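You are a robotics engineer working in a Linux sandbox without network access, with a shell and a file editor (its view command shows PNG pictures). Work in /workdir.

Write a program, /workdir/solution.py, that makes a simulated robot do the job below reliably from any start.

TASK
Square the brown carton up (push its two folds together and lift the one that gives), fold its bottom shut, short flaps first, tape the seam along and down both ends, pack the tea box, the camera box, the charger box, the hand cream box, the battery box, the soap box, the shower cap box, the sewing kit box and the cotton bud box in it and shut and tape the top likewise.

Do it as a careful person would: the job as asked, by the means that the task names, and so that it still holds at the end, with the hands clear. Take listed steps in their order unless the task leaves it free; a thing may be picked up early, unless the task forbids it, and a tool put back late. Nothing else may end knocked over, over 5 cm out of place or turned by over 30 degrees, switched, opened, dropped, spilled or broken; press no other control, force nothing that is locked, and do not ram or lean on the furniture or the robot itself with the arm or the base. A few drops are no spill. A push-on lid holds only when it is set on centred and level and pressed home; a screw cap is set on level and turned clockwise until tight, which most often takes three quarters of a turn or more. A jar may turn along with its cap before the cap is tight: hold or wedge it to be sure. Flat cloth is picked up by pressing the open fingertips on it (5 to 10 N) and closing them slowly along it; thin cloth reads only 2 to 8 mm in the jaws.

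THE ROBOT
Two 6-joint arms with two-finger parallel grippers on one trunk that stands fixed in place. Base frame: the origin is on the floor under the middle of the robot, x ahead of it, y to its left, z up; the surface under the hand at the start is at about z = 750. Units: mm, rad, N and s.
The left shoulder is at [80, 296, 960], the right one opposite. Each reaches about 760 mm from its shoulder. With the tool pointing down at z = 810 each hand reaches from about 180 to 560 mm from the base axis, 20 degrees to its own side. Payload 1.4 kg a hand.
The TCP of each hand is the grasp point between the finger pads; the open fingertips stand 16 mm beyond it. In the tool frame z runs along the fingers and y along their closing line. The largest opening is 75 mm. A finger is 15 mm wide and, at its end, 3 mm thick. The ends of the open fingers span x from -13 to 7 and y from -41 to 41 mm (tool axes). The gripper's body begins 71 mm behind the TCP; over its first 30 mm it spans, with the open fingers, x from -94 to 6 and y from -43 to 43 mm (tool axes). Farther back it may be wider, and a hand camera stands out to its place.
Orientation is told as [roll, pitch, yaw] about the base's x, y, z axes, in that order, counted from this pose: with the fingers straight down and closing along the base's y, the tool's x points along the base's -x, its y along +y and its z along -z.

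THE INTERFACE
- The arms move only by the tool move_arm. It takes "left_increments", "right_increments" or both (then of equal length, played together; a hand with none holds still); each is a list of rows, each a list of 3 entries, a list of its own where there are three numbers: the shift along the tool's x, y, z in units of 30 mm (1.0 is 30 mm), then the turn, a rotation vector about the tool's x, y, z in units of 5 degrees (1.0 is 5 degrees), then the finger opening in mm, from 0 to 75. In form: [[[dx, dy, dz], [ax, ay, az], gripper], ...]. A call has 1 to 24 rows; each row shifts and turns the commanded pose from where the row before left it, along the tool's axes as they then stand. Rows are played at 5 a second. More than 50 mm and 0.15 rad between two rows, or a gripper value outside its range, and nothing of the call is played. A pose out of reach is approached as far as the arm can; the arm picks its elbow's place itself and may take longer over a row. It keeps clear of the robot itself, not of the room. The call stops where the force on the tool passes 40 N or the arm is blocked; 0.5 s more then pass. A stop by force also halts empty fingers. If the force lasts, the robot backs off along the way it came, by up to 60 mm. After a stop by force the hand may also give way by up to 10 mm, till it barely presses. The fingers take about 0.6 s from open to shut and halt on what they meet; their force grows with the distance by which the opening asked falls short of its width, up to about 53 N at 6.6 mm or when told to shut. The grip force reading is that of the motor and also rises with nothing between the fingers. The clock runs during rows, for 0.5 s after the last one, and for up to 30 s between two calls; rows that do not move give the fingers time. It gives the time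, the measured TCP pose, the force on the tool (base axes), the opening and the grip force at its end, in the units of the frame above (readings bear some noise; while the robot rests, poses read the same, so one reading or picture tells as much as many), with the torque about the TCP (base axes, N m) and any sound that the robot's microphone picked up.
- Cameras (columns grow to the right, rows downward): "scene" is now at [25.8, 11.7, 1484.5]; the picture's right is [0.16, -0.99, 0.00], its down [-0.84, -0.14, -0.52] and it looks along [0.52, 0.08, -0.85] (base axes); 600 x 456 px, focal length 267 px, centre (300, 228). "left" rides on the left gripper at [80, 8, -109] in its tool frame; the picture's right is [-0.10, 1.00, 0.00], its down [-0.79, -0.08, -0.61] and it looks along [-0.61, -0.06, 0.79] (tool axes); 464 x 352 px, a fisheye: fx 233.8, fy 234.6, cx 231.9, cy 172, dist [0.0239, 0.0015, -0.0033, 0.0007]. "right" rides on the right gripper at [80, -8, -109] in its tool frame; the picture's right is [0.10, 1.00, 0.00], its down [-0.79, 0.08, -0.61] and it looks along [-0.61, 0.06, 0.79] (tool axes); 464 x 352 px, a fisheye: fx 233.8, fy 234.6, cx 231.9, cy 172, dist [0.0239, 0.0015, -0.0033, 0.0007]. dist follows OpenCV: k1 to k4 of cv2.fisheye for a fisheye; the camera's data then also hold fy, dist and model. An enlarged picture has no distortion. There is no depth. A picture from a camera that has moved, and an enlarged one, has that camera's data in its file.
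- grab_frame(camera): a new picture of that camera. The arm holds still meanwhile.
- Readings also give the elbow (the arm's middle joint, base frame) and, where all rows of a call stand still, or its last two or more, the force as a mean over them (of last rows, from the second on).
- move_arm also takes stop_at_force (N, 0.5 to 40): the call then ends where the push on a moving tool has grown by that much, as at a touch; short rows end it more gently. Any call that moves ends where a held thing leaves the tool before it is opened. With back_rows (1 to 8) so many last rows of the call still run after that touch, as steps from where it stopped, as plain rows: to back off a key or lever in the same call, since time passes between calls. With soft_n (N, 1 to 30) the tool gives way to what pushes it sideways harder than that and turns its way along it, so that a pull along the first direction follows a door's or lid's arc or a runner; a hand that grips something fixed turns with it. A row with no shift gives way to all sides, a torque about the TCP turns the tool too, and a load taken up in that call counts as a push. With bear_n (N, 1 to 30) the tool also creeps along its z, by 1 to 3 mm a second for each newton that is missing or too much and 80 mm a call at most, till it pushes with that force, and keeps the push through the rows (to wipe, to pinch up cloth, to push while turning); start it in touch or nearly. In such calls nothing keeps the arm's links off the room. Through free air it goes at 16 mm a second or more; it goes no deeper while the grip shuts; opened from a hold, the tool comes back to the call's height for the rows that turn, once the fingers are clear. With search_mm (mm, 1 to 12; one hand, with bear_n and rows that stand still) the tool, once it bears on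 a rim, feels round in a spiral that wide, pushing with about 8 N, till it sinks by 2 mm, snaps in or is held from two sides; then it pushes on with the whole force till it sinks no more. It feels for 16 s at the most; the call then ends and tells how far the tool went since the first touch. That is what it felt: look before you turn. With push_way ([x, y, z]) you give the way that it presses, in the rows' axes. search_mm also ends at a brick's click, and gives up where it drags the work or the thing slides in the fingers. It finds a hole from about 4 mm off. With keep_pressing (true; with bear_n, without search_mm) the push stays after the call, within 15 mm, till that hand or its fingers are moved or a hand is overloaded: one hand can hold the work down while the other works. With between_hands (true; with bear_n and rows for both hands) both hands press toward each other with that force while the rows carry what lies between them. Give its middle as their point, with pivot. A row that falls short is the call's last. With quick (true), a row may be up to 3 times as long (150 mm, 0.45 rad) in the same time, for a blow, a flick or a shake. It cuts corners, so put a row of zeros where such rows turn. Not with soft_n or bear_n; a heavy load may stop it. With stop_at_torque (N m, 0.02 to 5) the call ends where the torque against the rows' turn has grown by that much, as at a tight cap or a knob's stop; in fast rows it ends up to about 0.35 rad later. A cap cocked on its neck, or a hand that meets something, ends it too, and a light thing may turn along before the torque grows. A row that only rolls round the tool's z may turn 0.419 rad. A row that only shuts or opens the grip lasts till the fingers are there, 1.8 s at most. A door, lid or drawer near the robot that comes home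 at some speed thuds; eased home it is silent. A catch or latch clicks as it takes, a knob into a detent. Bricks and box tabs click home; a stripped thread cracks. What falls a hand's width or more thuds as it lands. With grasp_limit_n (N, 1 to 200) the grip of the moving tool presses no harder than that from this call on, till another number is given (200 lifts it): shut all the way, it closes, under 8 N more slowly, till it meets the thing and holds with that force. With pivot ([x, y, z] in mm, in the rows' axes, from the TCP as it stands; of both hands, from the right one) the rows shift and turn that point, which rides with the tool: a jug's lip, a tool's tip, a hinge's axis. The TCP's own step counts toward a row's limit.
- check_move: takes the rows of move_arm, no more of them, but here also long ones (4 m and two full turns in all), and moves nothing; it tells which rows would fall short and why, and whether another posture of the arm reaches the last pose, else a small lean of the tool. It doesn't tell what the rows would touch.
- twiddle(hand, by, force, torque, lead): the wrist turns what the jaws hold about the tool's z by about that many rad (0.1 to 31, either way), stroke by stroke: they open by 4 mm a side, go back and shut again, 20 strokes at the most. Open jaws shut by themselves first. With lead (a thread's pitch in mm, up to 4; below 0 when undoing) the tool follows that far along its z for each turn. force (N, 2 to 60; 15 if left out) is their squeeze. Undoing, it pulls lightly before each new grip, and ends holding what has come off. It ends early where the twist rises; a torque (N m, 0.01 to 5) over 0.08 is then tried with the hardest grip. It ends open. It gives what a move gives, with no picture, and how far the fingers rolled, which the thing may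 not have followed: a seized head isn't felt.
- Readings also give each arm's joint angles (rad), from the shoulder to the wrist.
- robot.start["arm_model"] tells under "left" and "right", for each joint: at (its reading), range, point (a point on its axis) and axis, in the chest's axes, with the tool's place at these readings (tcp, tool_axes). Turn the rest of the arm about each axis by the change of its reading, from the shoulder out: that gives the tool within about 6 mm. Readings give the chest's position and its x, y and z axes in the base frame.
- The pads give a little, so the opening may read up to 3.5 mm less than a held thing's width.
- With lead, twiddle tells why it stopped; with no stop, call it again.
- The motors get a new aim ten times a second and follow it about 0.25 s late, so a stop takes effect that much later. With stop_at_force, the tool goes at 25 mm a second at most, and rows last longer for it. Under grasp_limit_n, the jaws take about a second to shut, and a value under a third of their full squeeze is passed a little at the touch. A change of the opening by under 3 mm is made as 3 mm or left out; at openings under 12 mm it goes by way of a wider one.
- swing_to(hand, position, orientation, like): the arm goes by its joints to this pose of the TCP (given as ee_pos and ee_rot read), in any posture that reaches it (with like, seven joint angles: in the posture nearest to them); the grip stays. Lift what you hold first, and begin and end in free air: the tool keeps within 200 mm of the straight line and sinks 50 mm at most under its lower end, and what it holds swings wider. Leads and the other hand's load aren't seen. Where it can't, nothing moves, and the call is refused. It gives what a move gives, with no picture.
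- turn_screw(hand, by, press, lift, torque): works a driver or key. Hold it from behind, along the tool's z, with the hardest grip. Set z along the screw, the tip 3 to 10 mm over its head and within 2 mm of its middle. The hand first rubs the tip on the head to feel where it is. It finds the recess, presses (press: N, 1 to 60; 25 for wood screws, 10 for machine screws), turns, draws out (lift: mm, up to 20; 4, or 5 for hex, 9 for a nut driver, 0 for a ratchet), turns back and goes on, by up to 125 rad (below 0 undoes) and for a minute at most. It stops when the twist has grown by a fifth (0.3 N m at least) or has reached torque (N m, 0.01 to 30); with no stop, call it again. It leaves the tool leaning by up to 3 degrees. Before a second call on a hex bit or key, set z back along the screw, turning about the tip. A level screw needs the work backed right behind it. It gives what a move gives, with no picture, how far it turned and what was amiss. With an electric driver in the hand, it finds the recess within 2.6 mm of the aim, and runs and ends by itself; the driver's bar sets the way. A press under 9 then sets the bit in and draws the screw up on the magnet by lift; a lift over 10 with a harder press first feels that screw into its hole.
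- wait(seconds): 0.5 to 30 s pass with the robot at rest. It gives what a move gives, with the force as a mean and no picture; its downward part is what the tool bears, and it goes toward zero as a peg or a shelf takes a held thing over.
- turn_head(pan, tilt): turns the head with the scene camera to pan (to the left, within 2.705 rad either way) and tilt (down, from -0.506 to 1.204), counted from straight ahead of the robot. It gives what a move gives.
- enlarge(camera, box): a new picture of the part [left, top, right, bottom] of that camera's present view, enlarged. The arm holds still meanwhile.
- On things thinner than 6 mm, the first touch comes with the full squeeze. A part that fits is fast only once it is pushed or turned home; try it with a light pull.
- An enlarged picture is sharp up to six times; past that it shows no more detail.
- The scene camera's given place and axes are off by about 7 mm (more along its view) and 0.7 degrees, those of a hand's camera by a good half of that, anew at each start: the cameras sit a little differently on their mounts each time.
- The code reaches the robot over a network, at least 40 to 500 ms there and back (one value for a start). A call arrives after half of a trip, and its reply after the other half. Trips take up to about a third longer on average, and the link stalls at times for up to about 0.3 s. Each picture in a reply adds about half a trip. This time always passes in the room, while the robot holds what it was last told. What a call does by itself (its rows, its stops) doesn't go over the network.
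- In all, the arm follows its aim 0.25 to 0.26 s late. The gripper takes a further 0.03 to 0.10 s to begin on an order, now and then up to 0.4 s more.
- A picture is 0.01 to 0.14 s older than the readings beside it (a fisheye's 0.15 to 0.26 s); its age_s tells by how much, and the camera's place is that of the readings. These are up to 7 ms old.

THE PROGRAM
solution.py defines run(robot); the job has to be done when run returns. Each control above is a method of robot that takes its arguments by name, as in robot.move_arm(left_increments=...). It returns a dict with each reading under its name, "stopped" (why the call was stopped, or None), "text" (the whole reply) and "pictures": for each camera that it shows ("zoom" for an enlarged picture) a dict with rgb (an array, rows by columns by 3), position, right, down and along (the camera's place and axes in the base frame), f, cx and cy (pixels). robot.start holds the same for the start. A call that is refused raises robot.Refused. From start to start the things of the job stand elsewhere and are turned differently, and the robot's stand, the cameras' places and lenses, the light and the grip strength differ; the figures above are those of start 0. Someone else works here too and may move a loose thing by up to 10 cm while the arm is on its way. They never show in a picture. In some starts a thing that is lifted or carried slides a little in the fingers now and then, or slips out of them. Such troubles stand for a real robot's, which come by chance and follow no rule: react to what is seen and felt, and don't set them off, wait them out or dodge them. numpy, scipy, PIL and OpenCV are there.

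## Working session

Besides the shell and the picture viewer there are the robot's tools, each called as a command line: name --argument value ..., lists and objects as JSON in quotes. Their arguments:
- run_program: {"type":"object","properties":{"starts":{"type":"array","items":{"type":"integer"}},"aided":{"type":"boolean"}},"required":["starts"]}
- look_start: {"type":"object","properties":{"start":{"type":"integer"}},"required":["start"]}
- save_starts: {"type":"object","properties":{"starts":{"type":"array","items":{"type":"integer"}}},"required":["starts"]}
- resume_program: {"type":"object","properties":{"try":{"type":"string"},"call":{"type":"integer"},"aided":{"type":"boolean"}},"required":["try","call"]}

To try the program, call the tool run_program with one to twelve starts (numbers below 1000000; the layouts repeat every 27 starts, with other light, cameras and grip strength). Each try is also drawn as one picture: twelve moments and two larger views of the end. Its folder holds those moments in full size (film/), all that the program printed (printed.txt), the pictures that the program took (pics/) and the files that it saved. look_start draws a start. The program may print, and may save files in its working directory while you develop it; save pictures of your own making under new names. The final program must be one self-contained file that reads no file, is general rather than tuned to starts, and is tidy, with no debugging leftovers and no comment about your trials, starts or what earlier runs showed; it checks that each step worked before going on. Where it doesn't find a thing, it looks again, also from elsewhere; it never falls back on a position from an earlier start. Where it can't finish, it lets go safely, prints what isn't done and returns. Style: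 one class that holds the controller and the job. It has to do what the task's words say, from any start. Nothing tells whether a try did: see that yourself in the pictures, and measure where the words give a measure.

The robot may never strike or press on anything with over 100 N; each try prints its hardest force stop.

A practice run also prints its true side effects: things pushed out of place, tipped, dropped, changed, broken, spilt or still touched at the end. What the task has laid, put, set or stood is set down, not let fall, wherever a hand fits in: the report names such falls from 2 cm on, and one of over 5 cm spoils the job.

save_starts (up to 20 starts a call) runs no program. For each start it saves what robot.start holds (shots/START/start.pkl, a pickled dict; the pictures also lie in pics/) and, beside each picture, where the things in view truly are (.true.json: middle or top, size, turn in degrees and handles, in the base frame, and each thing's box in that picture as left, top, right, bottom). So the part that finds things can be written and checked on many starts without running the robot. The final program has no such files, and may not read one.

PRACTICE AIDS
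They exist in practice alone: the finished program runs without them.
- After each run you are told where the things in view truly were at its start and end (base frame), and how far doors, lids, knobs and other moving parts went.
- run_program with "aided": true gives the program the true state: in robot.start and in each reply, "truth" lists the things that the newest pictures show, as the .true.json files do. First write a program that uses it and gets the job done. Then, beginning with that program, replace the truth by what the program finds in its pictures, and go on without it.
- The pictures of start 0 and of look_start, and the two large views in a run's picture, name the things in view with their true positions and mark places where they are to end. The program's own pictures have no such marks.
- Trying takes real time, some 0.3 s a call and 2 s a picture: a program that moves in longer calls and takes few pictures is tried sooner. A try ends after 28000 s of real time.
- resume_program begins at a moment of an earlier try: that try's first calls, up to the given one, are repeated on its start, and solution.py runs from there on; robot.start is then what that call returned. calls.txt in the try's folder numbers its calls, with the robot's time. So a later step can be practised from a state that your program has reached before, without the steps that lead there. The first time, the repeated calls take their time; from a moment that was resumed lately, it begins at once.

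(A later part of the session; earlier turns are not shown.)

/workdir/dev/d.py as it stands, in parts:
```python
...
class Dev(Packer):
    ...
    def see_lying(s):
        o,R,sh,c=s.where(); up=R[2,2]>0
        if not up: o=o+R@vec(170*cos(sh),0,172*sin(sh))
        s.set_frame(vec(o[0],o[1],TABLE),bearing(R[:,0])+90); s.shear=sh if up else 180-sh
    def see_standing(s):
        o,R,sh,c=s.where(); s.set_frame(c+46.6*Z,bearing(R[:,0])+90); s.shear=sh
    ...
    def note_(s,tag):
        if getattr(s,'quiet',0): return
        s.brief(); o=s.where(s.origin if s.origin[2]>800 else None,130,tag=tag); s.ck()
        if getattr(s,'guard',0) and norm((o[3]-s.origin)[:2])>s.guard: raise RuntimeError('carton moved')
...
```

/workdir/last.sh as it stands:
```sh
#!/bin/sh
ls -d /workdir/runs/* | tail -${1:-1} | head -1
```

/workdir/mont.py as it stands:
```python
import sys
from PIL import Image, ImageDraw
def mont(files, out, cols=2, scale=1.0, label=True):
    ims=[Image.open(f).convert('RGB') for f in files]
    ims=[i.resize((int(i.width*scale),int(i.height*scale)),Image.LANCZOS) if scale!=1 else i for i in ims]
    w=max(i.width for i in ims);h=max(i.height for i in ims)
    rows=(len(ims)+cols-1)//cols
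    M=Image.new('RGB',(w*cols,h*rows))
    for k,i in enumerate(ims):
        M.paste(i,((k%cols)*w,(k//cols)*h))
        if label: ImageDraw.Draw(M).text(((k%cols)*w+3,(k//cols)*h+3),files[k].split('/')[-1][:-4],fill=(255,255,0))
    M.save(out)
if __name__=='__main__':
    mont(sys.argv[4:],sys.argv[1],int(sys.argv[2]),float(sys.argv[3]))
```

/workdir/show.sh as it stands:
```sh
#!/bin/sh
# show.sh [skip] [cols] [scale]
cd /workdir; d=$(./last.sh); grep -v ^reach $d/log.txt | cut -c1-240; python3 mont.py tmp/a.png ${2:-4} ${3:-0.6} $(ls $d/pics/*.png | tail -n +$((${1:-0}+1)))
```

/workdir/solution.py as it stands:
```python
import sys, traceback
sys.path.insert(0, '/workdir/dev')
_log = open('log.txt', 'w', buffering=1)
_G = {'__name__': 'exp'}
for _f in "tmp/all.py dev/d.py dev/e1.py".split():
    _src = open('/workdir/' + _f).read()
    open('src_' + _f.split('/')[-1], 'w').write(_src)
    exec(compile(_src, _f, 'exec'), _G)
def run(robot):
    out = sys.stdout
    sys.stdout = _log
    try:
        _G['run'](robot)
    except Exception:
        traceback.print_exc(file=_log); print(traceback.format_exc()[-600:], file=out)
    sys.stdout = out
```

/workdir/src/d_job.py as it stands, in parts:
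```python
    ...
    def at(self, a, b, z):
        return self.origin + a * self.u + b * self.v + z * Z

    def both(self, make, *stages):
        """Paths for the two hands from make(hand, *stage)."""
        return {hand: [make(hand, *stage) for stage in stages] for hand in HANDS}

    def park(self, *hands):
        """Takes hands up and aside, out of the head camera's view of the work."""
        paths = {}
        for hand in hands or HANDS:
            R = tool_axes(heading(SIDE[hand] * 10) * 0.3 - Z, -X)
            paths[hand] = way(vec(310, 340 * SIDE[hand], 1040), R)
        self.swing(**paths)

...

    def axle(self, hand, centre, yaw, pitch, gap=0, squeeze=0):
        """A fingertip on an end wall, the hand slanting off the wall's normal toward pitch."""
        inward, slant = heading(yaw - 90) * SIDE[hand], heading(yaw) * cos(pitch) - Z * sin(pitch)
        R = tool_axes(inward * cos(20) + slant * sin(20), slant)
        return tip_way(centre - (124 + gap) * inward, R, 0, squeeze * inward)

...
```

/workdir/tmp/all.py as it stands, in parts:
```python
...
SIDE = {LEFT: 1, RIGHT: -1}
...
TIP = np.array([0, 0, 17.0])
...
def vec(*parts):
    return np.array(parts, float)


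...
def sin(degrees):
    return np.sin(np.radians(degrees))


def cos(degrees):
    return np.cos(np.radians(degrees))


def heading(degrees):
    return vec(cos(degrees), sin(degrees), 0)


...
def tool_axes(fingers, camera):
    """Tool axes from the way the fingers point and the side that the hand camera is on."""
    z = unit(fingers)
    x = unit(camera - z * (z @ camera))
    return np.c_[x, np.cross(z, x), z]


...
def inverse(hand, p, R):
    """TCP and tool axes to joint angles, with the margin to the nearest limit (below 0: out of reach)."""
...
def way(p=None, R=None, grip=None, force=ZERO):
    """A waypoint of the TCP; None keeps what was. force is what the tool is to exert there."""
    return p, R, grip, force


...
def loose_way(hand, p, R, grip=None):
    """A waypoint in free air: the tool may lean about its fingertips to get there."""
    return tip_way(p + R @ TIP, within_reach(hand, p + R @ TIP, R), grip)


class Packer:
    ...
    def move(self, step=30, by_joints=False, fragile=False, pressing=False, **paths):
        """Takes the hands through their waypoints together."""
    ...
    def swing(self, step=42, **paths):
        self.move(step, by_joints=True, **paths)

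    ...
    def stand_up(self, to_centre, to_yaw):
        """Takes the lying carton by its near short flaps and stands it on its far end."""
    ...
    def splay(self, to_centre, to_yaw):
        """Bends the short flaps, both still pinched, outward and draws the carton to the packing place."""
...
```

View /workdir/tmp/a.png

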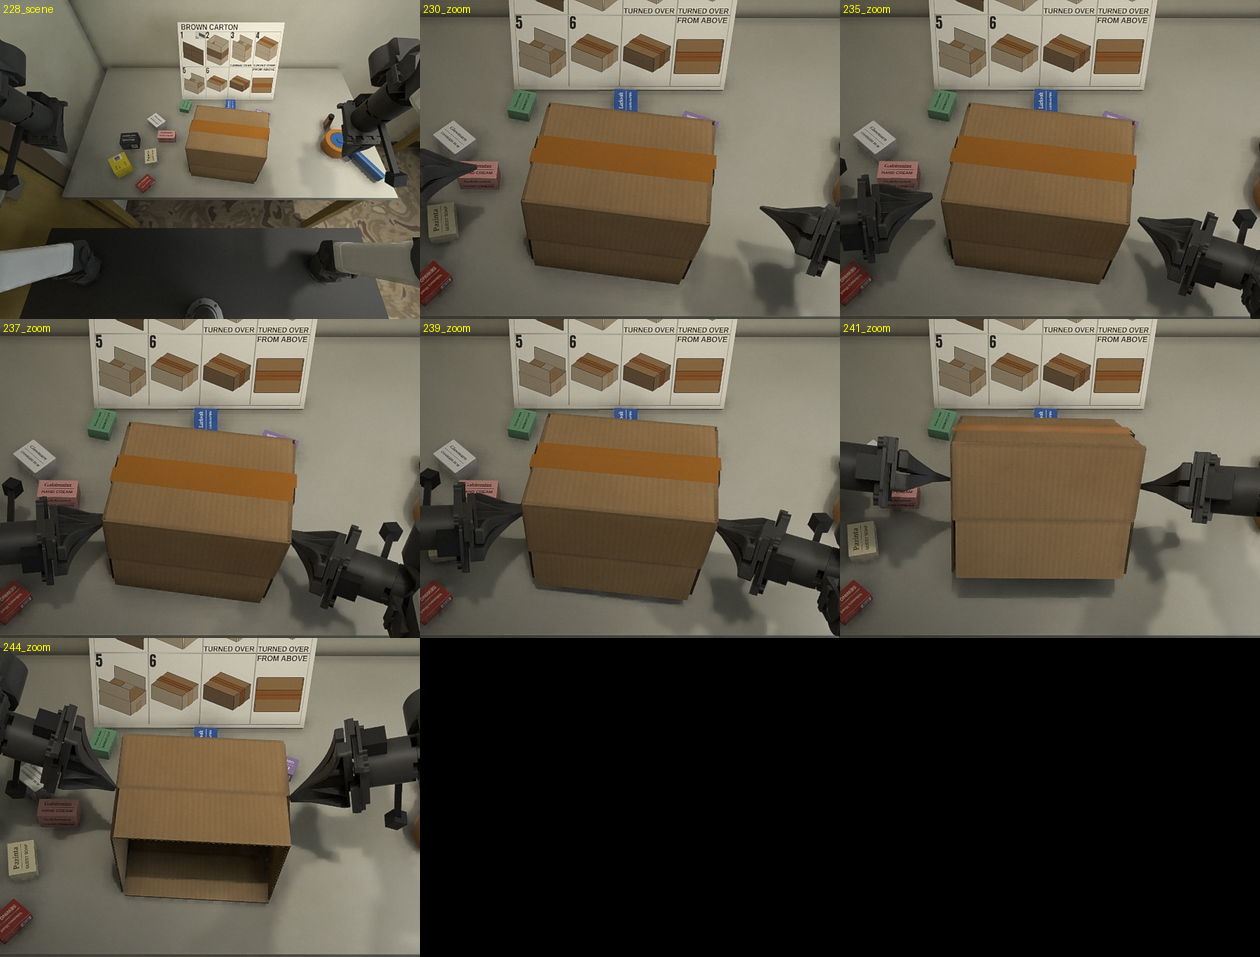

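```bash
cd /workdir
cat > tmp/s2.py <<'EOF'
exec(open('tmp/all.py').read())
def rng(c,yaw,al):
    ok=[]
    for pit in range(-20,150,2):
        m=9
        for h in HANDS:
            inward, slant = heading(yaw - 90) * SIDE[h], heading(yaw) * cos(pit) - Z * sin(pit)
            R = tool_axes(inward * sin(al) + slant * cos(al), -heading(yaw)*sin(pit)-Z*cos(pit))
            con=TIP-37.5*Y*np.sign(R[:,1]@inward)
            p=c-123*inward-R@con
            m=min(m,inverse(h,p,R)[1]); cam=p+R@vec(88,0,-118)
            if cam[0]<185 and cam[2]<900: m=-1
        if m>.04: ok.append(pit)
    return '%4d..%3d'%(ok[0],ok[-1]) if ok else '    -    '
for al in (30,40):
  for y,yaws in((-70,(-2,-7,-12)),(0,(0,))):
    for yaw in yaws:
      print(al,y,yaw,'start',*[rng(vec(x,y,870),yaw,al) for x in(360,390,420,450)],' end',*[rng(vec(x,y,895),yaw,al) for x in(425,450,475,500)])
EOF
python3 tmp/s2.py
```

```text
30 -70 -2 start   28..118   20..112   14..106   12..100  end    8..104    8.. 98    6.. 92    6.. 86
30 -70 -7 start   44..112   24..108   14..102   12.. 94  end   10.. 98    8.. 92    8.. 86    6.. 80
30 -70 -12 start   44..108   24..102   16.. 96   12.. 90  end   12.. 92    8.. 88    8.. 82    6.. 76
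30 0 0 start   18..120   12..114   12..110   10..104  end    8..106    6..102    4.. 96    4.. 92
40 -70 -2 start   28..122   20..116   14..112   12..106  end    8..108    8..104    6.. 96    4.. 90
40 -70 -7 start   42..118   24..112   14..106   12.. 98  end   10..102    8.. 96    8.. 90    6.. 84
40 -70 -12 start   46..112   28..106   20..100   14.. 92  end   14.. 96   10.. 90    8.. 84    6.. 78
40 0 0 start   20..124   14..118   12..114   10..108  end    8..110    6..104    6..100    4.. 94
```

```bash
cd /workdir && python3 - <<'EOF'
s=open('/workdir/src/d_job.py').read()
i=s.index('    def axle(')
s=s[:i]+'''    def hook(self, hand, centre, yaw, pitch, gap=0, squeeze=0):
        """The pad of the outer one of the open fingers on an end wall, the inner finger beside a long wall."""
        inward, slant = heading(yaw - 90) * SIDE[hand], heading(yaw) * cos(pitch) - Z * sin(pitch)
        R = tool_axes(inward * sin(36) + slant * cos(36), np.cross(slant, heading(yaw - 90)))
        return way(centre - (124 + gap) * inward - R @ self.contact[hand], R, 75, squeeze * inward)

    def lay_down(self, to_centre, to_yaw):
        """Takes the carton between both hands and lays it on its back, its open end toward the robot."""
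        start, yaw = self.at(0, -57, -62), self.yaw
        end = to_centre - 15 * heading(to_yaw) + 145 * Z
        top = (start + end) / 2 + 45 * Z
        self.contact = {hand: TIP + 37.5 * SIDE[hand] * Y for hand in HANDS}
        self.swing(**{hand: loose_way(hand, *self.hook(hand, start + 110 * Z, yaw, 45, 60)[:3]) for hand in HANDS})
        self.move(**self.both(self.hook, (start + 30 * Z, yaw, 28, 70), (start, yaw, 22, 25)))
        self.note_('near')
        self.move(8, **self.both(self.hook, (start, yaw, 22), (start, yaw, 22, 0, 6)))
        self.note_('squeezed')
        for stage in ((start + 30 * Z, yaw, 30, 0, 6), (top, to_yaw, 57, 0, 6), (end + 35 * Z, to_yaw, 85, 0, 6),
                      (end - 5 * Z, to_yaw, 92, 0, 6)):
            self.move(10, **self.both(self.hook, stage))
            self.note_('turning')
        self.move(10, **self.both(self.hook, (end, to_yaw, 92), (end + 10 * Z, to_yaw, 85, 25), (end + 80 * Z, to_yaw, 70, 40)))
        self.contact = {hand: TIP for hand in HANDS}
'''
open('/workdir/src/d_job.py','w').write(s)
EOF
cat > dev/e1.py <<'EOF'
def run(robot):
    s=Dev(robot,resume=(87,175)); self=s; s.guard=0
    s.contact = {hand: TIP + 37.5 * SIDE[hand] * Y for hand in HANDS}
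    for h in HANDS: w=s.hook(h,s.origin,0,20); print(h,w[0]-s.origin,w[1]*100)
    s.lay_down(vec(490,-70,750),-4); s.park(); s.see_lying(); s.ck()
EOF
python3 dry.py | tail -22
```

```text
left [-33.6 103.7  12.2] [[-34.2  55.2  76. ]
 [ -0.   80.9 -58.8]
 [-94.  -20.1 -27.7]]
right [ -33.6 -103.7   12.2] [[-34.2 -55.2  76. ]
 [ -0.   80.9  58.8]
 [-94.   20.1 -27.7]]
  tight lay_down 629 right 0.0 [ 344.9 -187.1  889.1] [ 11. -11. 175. -56.  72.   7.]
  tight lay_down 631 right 0.0 [ 344.5 -181.1  887.8] [ 13. -10. 175. -57.  74.   8.]
dry ok
```

```bash
cd /workdir && sed -i 's/(start, yaw, 22/(start, yaw, 27/g; s/(start + 30 \* Z, yaw, 28, 70)/(start + 30 * Z, yaw, 35, 70)/; s/(start + 30 \* Z, yaw, 30, 0, 6)/(start + 30 * Z, yaw, 35, 0, 6)/' src/d_job.py; python3 dry.py | tail -4
```

```text
right [ -33.6 -103.7   12.2] [[-34.2 -55.2  76. ]
 [ -0.   80.9  58.8]
 [-94.   20.1 -27.7]]
dry ok
```

resume_program --try "087_start1" --call 175 --aided true

```text
start 1: the program ran to its end; ended at 322 s after 16 calls; force stops 0; side effects: none; picture: runs/089_start1/film.png
truly, at the start (base frame, mm): brown carton middle [470.0, -60.0, 752.0], turned -90.0 degrees; tea box middle [409.0, 318.0, 773.0], turned -147.0 degrees; brown carton inside top [425.0, -60.0, 838.0], turned -90.0 degrees; camera box middle [517.0, 304.0, 772.0], turned 94.0 degrees; charger box middle [616.0, 211.0, 767.0], turned -134.0 degrees; hand cream box middle [540.0, 130.0, 768.0], turned -87.0 degrees; battery box middle [711.0, -104.0, 764.0], turned -3.0 degrees; soap box middle [449.0, 214.0, 762.0], turned 11.0 degrees; shower cap box middle [713.0, 95.0, 762.0], turned -14.0 degrees; sewing kit box middle [340.0, 221.0, 760.0], turned 140.0 degrees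; cotton bud box middle [660.0, -239.0, 761.0], turned 65.0 degrees; blue tape gun middle [488.0, -461.0, 779.0], turned 2.0 degrees; brown carton back bottom flap middle [376.0, -230.0, 762.0], turned to 0.0 degrees (shut 90.0, open 0.0); brown carton left bottom flap middle [380.0, -25.0, 759.0], turned to 0.0 degrees (shut 90.0, open 0.0); brown carton left wall middle [470.0, -25.0, 759.0], turned to 2.0 degrees (shut 90.0, open 0.0); brown carton front bottom flap middle [376.0, -60.0, 752.0], turned to 0.0 degrees (shut 90.0, open 0.0)
truly, at the end (base frame, mm): brown carton middle [609.0, -76.0, 925.0], turned -88.0 degrees; tea box middle [409.0, 318.0, 773.0], turned -147.0 degrees; camera box middle [517.0, 304.0, 772.0], turned 94.0 degrees; charger box middle [616.0, 211.0, 767.0], turned -134.0 degrees; hand cream box middle [542.0, 161.0, 768.0], turned -91.0 degrees; battery box middle [711.0, -104.0, 764.0], turned -3.0 degrees; soap box middle [449.0, 214.0, 762.0], turned 11.0 degrees; shower cap box middle [713.0, 95.0, 762.0], turned -14.0 degrees; sewing kit box middle [340.0, 221.0, 760.0], turned 140.0 degrees; cotton bud box middle [664.0, -242.0, 761.0], turned 56.0 degrees; brown carton right top flap middle [523.0, -204.0, 839.0], turned to -0.3 degrees (shut 90.0, open 0.0); brown carton front top flap middle [515.0, -79.0, 924.0], turned to 1.5 degrees (shut 90.0, open 0.0); blue tape gun middle [474.0, -539.0, 779.0], turned 30.0 degrees; brown carton right wall middle [613.0, -201.0, 839.0], turned to 88.1 degrees (shut 90.0, open 0.0); brown carton left top flap middle [515.0, 39.0, 838.0], turned to 1.4 degrees (shut 90.0, open 0.0); brown carton back top flap middle [515.0, -85.0, 752.0], turned to 0.9 degrees (shut 90.0, open 0.0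)
truly, parts that move: brown carton back bottom flap turns from 90 (shut) to 0 (open) degrees: 0 at the start, 0 to 90.3 on the way, 90.3 at the end; brown carton left bottom flap turns from 90 (shut) to 0 (open) degrees: 0 at the start, 0 to 90 on the way, 90 at the end; brown carton left wall turns from 90 (shut) to 0 (open) degrees: 2 at the start, 2 to 88.1 on the way, 88.1 at the end; brown carton front bottom flap turns from 90 (shut) to 0 (open) degrees: 0 at the start, 0 to 90.3 on the way, 90.2 at the end; brown carton right wall turns from 90 (shut) to 0 (open) degrees: 88.1 at the start, 88.1 to 88.1 on the way, 88.1 at the end; brown carton right bottom flap turns from 90 (shut) to 0 (open) degrees: 90 at the start, 90 to 90 on the way, 90 at the end; brown carton right top flap turns from 90 (shut) to 0 (open) degrees: -0 at the start, -0.3 to -0 on the way, -0.3 at the end; brown carton left top flap turns from 90 (shut) to 0 (open) degrees: 1.5 at the start, 1.4 to 1.5 on the way, 1.4 at the end
```

```bash
cd /workdir && ./show.sh 0 4 0.6 | tail -n +7
```

```text
l tip=[-150.  -57.  -66.] err=[-1. -0. -4.] op=75.0 r tip=[149. -59. -70.] err=[ 0. -2. -8.] op=75.0 
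  near carton mid=[447.6 -73.6 886.2] yaw=-8 phi=90 roll=0 shear=88 n=7 {'lb': 90, 'rb': 90} []
--ck 178  t 306.6
l tip=[-120.  -58.  -62.] err=[ 4. -1. -0.] op=75.0 r tip=[121. -59. -68.] err=[-3. -2. -6.] op=75.0 
  squeezed carton mid=[448.  -77.9 886.4] yaw=-7 phi=90 roll=-0 shear=88 n=7 {'lb': 90, 'rb': 90} []
--ck 180  t 308.6
l tip=[-119.  -58.  -30.] err=[ 5. -1.  2.] op=75.0 r tip=[123. -64. -39.] err=[-1. -7. -7.] op=75.0 
  turning carton mid=[447.  -80.9 902.8] yaw=-8 phi=102 roll=-0 shear=88 n=7 {'lb': 90, 'rb': 90} []
--ck 182  t 310.2
l tip=[-123.  -21.   -2.] err=[5. 3. 3.] op=75.0 r tip=[120. -18. -12.] err=[  0. -11.  -7.] op=75.0 
  turning carton mid=[488.4 -79.5 911.6] yaw=-5 phi=119 roll=0 shear=88 n=7 {'lb': 90, 'rb': 90} []
--ck 184  t 312.3
l tip=[-128.   32.    9.] err=[ 4. 15. 11.] op=75.0 r tip=[115.  23.  -1.] err=[ -0. -13.   2.] op=75.0 
  turning carton mid=[530.5 -83.  905.8] yaw=-7 phi=135 roll=1 shear=88 n=7 {'fb': 90, 'lb': 90, 'rb': 90} []
--ck 186  t 314.5
l tip=[-127.   31.  -12.] err=[ 5. 14. 31.] op=75.0 r tip=[112.  35.  -9.] err=[-3. -1. 34.] op=75.0 
  turning carton mid=[541.9 -81.5 899.7] yaw=-7 phi=139 roll=-0 shear=88 n=7 {'lb': 90, 'rb': 90} []
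--ck 188  t 316.2
   carton mid=[609.2 -78.9 839.5] yaw=2 phi=180 roll=0 shear=88 n=6 {} []
--ck 191  t 321.7
```

View /workdir/tmp/a.png

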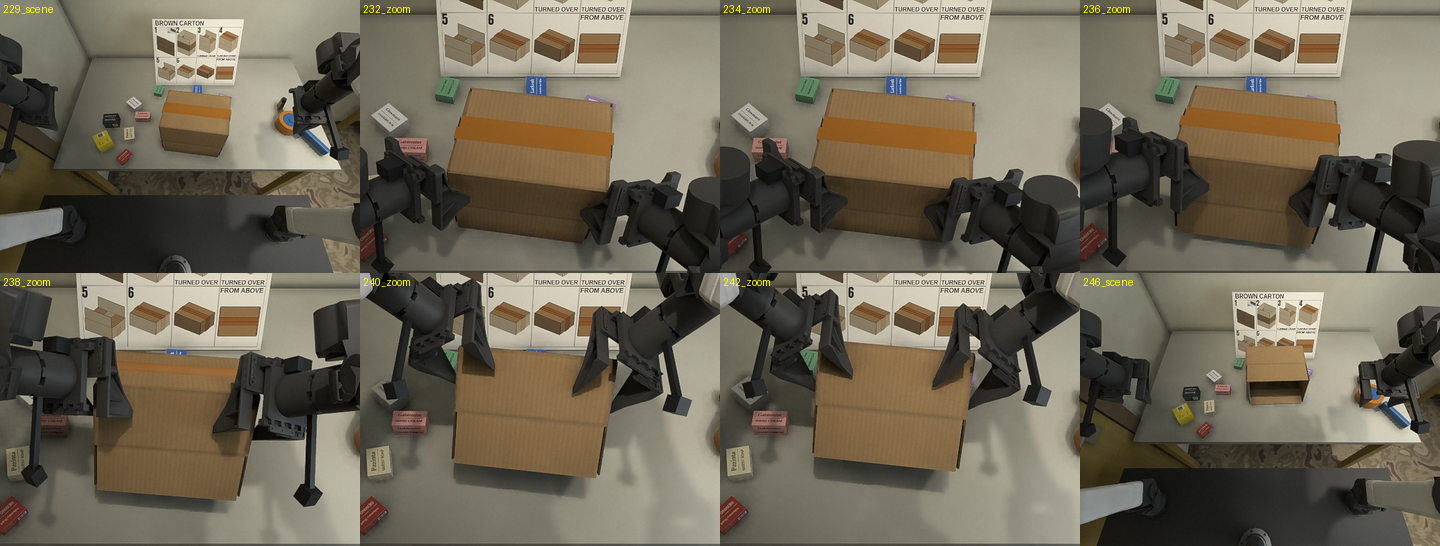

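```bash
cd /workdir && python3 - <<'EOF'
s=open('/workdir/src/d_job.py').read()
s=s.replace("top = (start + end) / 2 + 45 * Z","top = (start + end) / 2 + 92 * Z")
s=s.replace("""((start + 30 * Z, yaw, 35, 0, 6), (top, to_yaw, 57, 0, 6), (end + 35 * Z, to_yaw, 85, 0, 6),
                      (end - 5 * Z, to_yaw, 92, 0, 6))""","""((start + 70 * Z, yaw, 35, 0, 6), (top, to_yaw, 62, 0, 6), (top, to_yaw, 92, 0, 6),
                      (end + 25 * Z - 20 * X, to_yaw, 94, 0, 6), (end - 5 * Z, to_yaw, 92, 0, 6))""")
open('/workdir/src/d_job.py','w').write(s)
EOF
sed -i '/for h in HANDS: w=/d' dev/e1.py; python3 dry.py | tail -4
```

```text
dry ok
```

resume_program --try "087_start1" --call 175 --aided true

```text
start 1: the program ran to its end; ended at 325 s after 18 calls; force stops 0; side effects: none; picture: runs/090_start1/film.png
truly, at the start (base frame, mm): brown carton middle [470.0, -60.0, 752.0], turned -90.0 degrees; tea box middle [409.0, 318.0, 773.0], turned -147.0 degrees; brown carton inside top [425.0, -60.0, 838.0], turned -90.0 degrees; camera box middle [517.0, 304.0, 772.0], turned 94.0 degrees; charger box middle [616.0, 211.0, 767.0], turned -134.0 degrees; hand cream box middle [540.0, 130.0, 768.0], turned -87.0 degrees; battery box middle [711.0, -104.0, 764.0], turned -3.0 degrees; soap box middle [449.0, 214.0, 762.0], turned 11.0 degrees; shower cap box middle [713.0, 95.0, 762.0], turned -14.0 degrees; sewing kit box middle [340.0, 221.0, 760.0], turned 140.0 degrees; cotton bud box middle [660.0, -239.0, 761.0], turned 65.0 degrees; blue tape gun middle [488.0, -461.0, 779.0], turned 2.0 degrees; brown carton back bottom flap middle [376.0, -230.0, 762.0], turned to 0.0 degrees (shut 90.0, open 0.0); brown carton left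 bottom flap middle [380.0, -25.0, 759.0], turned to 0.0 degrees (shut 90.0, open 0.0); brown carton left wall middle [470.0, -25.0, 759.0], turned to 2.0 degrees (shut 90.0, open 0.0); brown carton front bottom flap middle [376.0, -60.0, 752.0], turned to 0.0 degrees (shut 90.0, open 0.0)
truly, at the end (base frame, mm): brown carton middle [485.0, -73.0, 925.0], turned -96.0 degrees; tea box middle [409.0, 318.0, 773.0], turned -147.0 degrees; camera box middle [517.0, 304.0, 772.0], turned 94.0 degrees; charger box middle [616.0, 211.0, 767.0], turned -134.0 degrees; hand cream box middle [542.0, 161.0, 768.0], turned -91.0 degrees; battery box middle [711.0, -104.0, 764.0], turned -3.0 degrees; soap box middle [449.0, 214.0, 762.0], turned 11.0 degrees; shower cap box middle [713.0, 95.0, 762.0], turned -14.0 degrees; sewing kit box middle [340.0, 221.0, 760.0], turned 140.0 degrees; cotton bud box middle [660.0, -239.0, 761.0], turned 65.0 degrees; brown carton right top flap middle [383.0, -188.0, 839.0], turned to -0.0 degrees (shut 90.0, open 0.0); brown carton right wall middle [473.0, -197.0, 839.0], turned to 88.1 degrees (shut 90.0, open 0.0); brown carton front top flap middle [392.0, -64.0, 925.0], turned to 0.4 degrees (shut 90.0, open 0.0); brown carton left top flap middle [408.0, 54.0, 838.0], turned to 0.0 degrees (shut 90.0, open 0.0); blue tape gun middle [474.0, -539.0, 779.0], turned 30.0 degrees; brown carton front bottom flap middle [536.0, -78.0, 882.0], turned to 90.2 degrees (shut 90.0, open 0.0)
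truly, parts that move: brown carton back bottom flap turns from 90 (shut) to 0 (open) degrees: 0 at the start, 0 to 90.3 on the way, 90.3 at the end; brown carton left bottom flap turns from 90 (shut) to 0 (open) degrees: 0 at the start, 0 to 90 on the way, 89.9 at the end; brown carton left wall turns from 90 (shut) to 0 (open) degrees: 2 at the start, 2 to 88.1 on the way, 88.1 at the end; brown carton front bottom flap turns from 90 (shut) to 0 (open) degrees: 0 at the start, 0 to 90.3 on the way, 90.2 at the end; brown carton right wall turns from 90 (shut) to 0 (open) degrees: 88.1 at the start, 88.1 to 88.1 on the way, 88.1 at the end; brown carton right bottom flap turns from 90 (shut) to 0 (open) degrees: 90 at the start, 89.9 to 90 on the way, 89.9 at the end; brown carton right top flap turns from 90 (shut) to 0 (open) degrees: -0 at the start, -0 to -0 on the way, -0 at the end; brown carton front top flap turns from 90 (shut) to 0 (open) degrees: -1.3 at the start, -1.3 to 0.4 on the way, 0.4 at the end
```

```bash
cd /workdir && ./show.sh 0 4 0.6 | tail -n +4
```

```text
l tip=[-120.  -58.  -62.] err=[ 4. -1. -0.] op=75.0 r tip=[121. -60. -68.] err=[-3. -3. -6.] op=75.0 
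  squeezed carton mid=[448.2 -78.  886.6] yaw=-7 phi=90 roll=-0 shear=88 n=7 {'lb': 90, 'rb': 90} []
--ck 180  t 308.6
l tip=[-118.  -58.   13.] err=[ 6. -1.  5.] op=75.0 r tip=[124. -66.  -1.] err=[-0. -9. -9.] op=75.0 
  turning carton mid=[445.  -78.8 916.8] yaw=-6 phi=124 roll=-2 shear=88 n=7 {'lb': 90} []
--ck 182  t 311.0
l tip=[-125.  -22.   42.] err=[3. 3. 0.] op=75.0 r tip=[119. -19.  36.] err=[ -1. -13.  -7.] op=75.0 
  turning carton mid=[413.4 -64.4 900.3] yaw=-2 phi=205 roll=-6 shear=88 n=7 {'lb': 90} []
--ck 184  t 313.3
l tip=[-124.  -21.   46.] err=[4. 3. 4.] op=75.0 r tip=[119. -19.  44.] err=[ -0. -13.   2.] op=75.0 
  turning carton mid=[432.1 -74.7 902.4] yaw=-4 phi=192 roll=1 shear=88 n=7 {'lb': 90, 'rb': 90} []
--ck 186  t 315.5
l tip=[-125.    2.   -9.] err=[4. 5. 4.] op=75.0 r tip=[117.   5. -12.] err=[ -1. -11.   1.] op=75.0 
  turning carton mid=[456.7 -74.4 848.6] yaw=-4 phi=192 roll=0 shear=88 n=7 {'lb': 90, 'rb': 90} []
--ck 188  t 317.6
l tip=[-126.   20.  -28.] err=[ 7.  3. 15.] op=75.0 r tip=[115.  16. -35.] err=[  0. -20.   8.] op=75.0 
  turning carton mid=[484.1 -76.5 839.4] yaw=-6 phi=180 roll=0 shear=88 n=7 {'lb': 90, 'rb': 90} []
--ck 190  t 319.1
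   carton mid=[485.1 -75.9 839.4] yaw=-6 phi=180 roll=0 shear=88 n=6 {'rb': 90} []
--ck 193  t 324.9
```

```bash
cd /workdir; cat > dev/e1.py <<'EOF'
def run(robot):
    s=Dev(robot,resume=(90,193)); self=s; s.guard=0
    s.length=189; s.shear=90
    s.stand_up(vec(440,-90,750),-6); s.note_('stood'); s.splay(vec(440,-280,750),3); s.park(); s.see_standing(); s.ck()
EOF
python3 dry.py | tail
```

```text
dry ok
```

resume_program --try "090_start1" --call 193 --aided true

```text
start 1: the program ran to its end; ended at 364 s after 22 calls; force stops 0; side effects: none; picture: runs/091_start1/film.png
truly, at the start (base frame, mm): brown carton middle [470.0, -60.0, 752.0], turned -90.0 degrees; tea box middle [409.0, 318.0, 773.0], turned -147.0 degrees; brown carton inside top [425.0, -60.0, 838.0], turned -90.0 degrees; camera box middle [517.0, 304.0, 772.0], turned 94.0 degrees; charger box middle [616.0, 211.0, 767.0], turned -134.0 degrees; hand cream box middle [540.0, 130.0, 768.0], turned -87.0 degrees; battery box middle [711.0, -104.0, 764.0], turned -3.0 degrees; soap box middle [449.0, 214.0, 762.0], turned 11.0 degrees; shower cap box middle [713.0, 95.0, 762.0], turned -14.0 degrees; sewing kit box middle [340.0, 221.0, 760.0], turned 140.0 degrees; cotton bud box middle [660.0, -239.0, 761.0], turned 65.0 degrees; blue tape gun middle [488.0, -461.0, 779.0], turned 2.0 degrees; brown carton back bottom flap middle [376.0, -230.0, 762.0], turned to 0.0 degrees (shut 90.0, open 0.0); brown carton left bottom flap middle [380.0, -25.0, 759.0], turned to 0.0 degrees (shut 90.0, open 0.0); brown carton left wall middle [470.0, -25.0, 759.0], turned to 2.0 degrees (shut 90.0, open 0.0); brown carton front bottom flap middle [376.0, -60.0,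 752.0], turned to 0.0 degrees (shut 90.0, open 0.0)
truly, at the end (base frame, mm): brown carton middle [573.0, -125.0, 802.0], turned -103.0 degrees; tea box middle [409.0, 318.0, 773.0], turned -147.0 degrees; camera box middle [517.0, 304.0, 772.0], turned 94.0 degrees; charger box middle [616.0, 211.0, 767.0], turned -134.0 degrees; hand cream box middle [542.0, 161.0, 768.0], turned -91.0 degrees; battery box middle [711.0, -104.0, 764.0], turned -3.0 degrees; soap box middle [449.0, 214.0, 762.0], turned 11.0 degrees; shower cap box middle [713.0, 95.0, 762.0], turned -14.0 degrees; sewing kit box middle [340.0, 221.0, 760.0], turned 140.0 degrees; cotton bud box middle [660.0, -239.0, 761.0], turned 65.0 degrees; brown carton right top flap middle [461.0, -223.0, 892.0], turned to 5.3 degrees (shut 90.0, open 0.0); brown carton back top flap middle [401.0, -91.0, 896.0], turned to -1.5 degrees (shut 90.0, open 0.0); brown carton right wall middle [460.0, -227.0, 802.0], turned to 88.1 degrees (shut 90.0, open 0.0); brown carton back wall middle [402.0, -91.0, 802.0], turned to 91.9 degrees (shut 90.0, open 0.0); brown carton right bottom flap middle [468.0, -185.0, 756.0], turned to 89.9 degrees (shut 90.0, open 0.0); blue tape gun middle [474.0, -539.0, 779.0], turned 30.0 degrees
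truly, parts that move: brown carton back bottom flap turns from 90 (shut) to 0 (open) degrees: 0 at the start, 0 to 90.3 on the way, 90.3 at the end; brown carton left bottom flap turns from 90 (shut) to 0 (open) degrees: 0 at the start, 0 to 90 on the way, 89.9 at the end; brown carton left wall turns from 90 (shut) to 0 (open) degrees: 2 at the start, 2 to 88.1 on the way, 88.1 at the end; brown carton front bottom flap turns from 90 (shut) to 0 (open) degrees: 0 at the start, 0 to 90.3 on the way, 90.2 at the end; brown carton right wall turns from 90 (shut) to 0 (open) degrees: 88.1 at the start, 88.1 to 88.1 on the way, 88.1 at the end; brown carton right bottom flap turns from 90 (shut) to 0 (open) degrees: 90 at the start, 89.9 to 90 on the way, 89.9 at the end; brown carton right top flap turns from 90 (shut) to 0 (open) degrees: -0 at the start, -0 to 15.7 on the way, 5.3 at the end; brown carton front top flap turns from 90 (shut) to 0 (open) degrees: -1.3 at the start, -1.3 to 0.4 on the way, 0.4 at the end
```

```bash
cd /workdir && ./show.sh 0 4 0.6
```

```text
l tip=[-119.  -98.   89.] err=[ 2.  2. -2.] op=2.5 
  pinched carton mid=[486.1 -85.5 839.4] yaw=-5 phi=180 roll=0 shear=88 n=7 {'lb': 90} []
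--ck 196  t 331.0
l tip=[-114.  -39.  180.] err=[2. 3. 3.] op=2.5 
  50 carton mid=[503.6 -98.2 846.9] yaw=-7 phi=229 roll=0 shear=88 n=7 {'lb': 90} []
--ck 198  t 333.9
l tip=[-125.  -32.  181.] err=[-10.  10.   4.] op=2.5 r tip=[129. -24. 178.] err=[ 3.  2. -2.] op=0.0 
  right carton mid=[520.1 -81.7 848.3] yaw=-4 phi=228 roll=-0 shear=88 n=7 {'rt': 8} []
--ck 201  t 338.8
l tip=[-117.  -26.  179.] err=[-2. -1. -0.] op=2.0 r tip=[127. -23. 180.] err=[1. 3. 0.] op=0.0 
  regrasped carton mid=[549.2 -80.1 826.7] yaw=-3 phi=252 roll=-0 shear=88 n=7 {'lt': 4, 'rt': 6} []
--ck 203  t 343.6
STOP 204 stopped in row 10 (left hand): the held thing left the tool; the commanded pose is now the measured one
l tip=[-121.   19.   42.] err=[ 0.  0. -0.] op=0.0 r tip=[124.   9.  44.] err=[ 1. -4.  0.] op=0.0 
  stood carton mid=[504.6 -85.9 802.1] yaw=-7 phi=270 roll=-0 shear=88 n=7 {'rt': 6} []
--ck 207  t 348.4
l tip=[-147.   20.   35.] err=[2. 1. 3.] op=0.0 r tip=[151.   9.  32.] err=[-1. -3. -1.] op=0.0 
  splayed carton mid=[ 492.5 -102.7  854.7] yaw=-14 phi=268 roll=29 shear=88 n=7 {'rb': 90, 'rt': 6} []
--ck 209  t 353.0
   carton mid=[ 488.4 -108.5  802.1] yaw=-13 phi=270 roll=0 shear=88 n=6 {'rb': 90, 'rt': 5} []
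--ck 215  t 363.8
```

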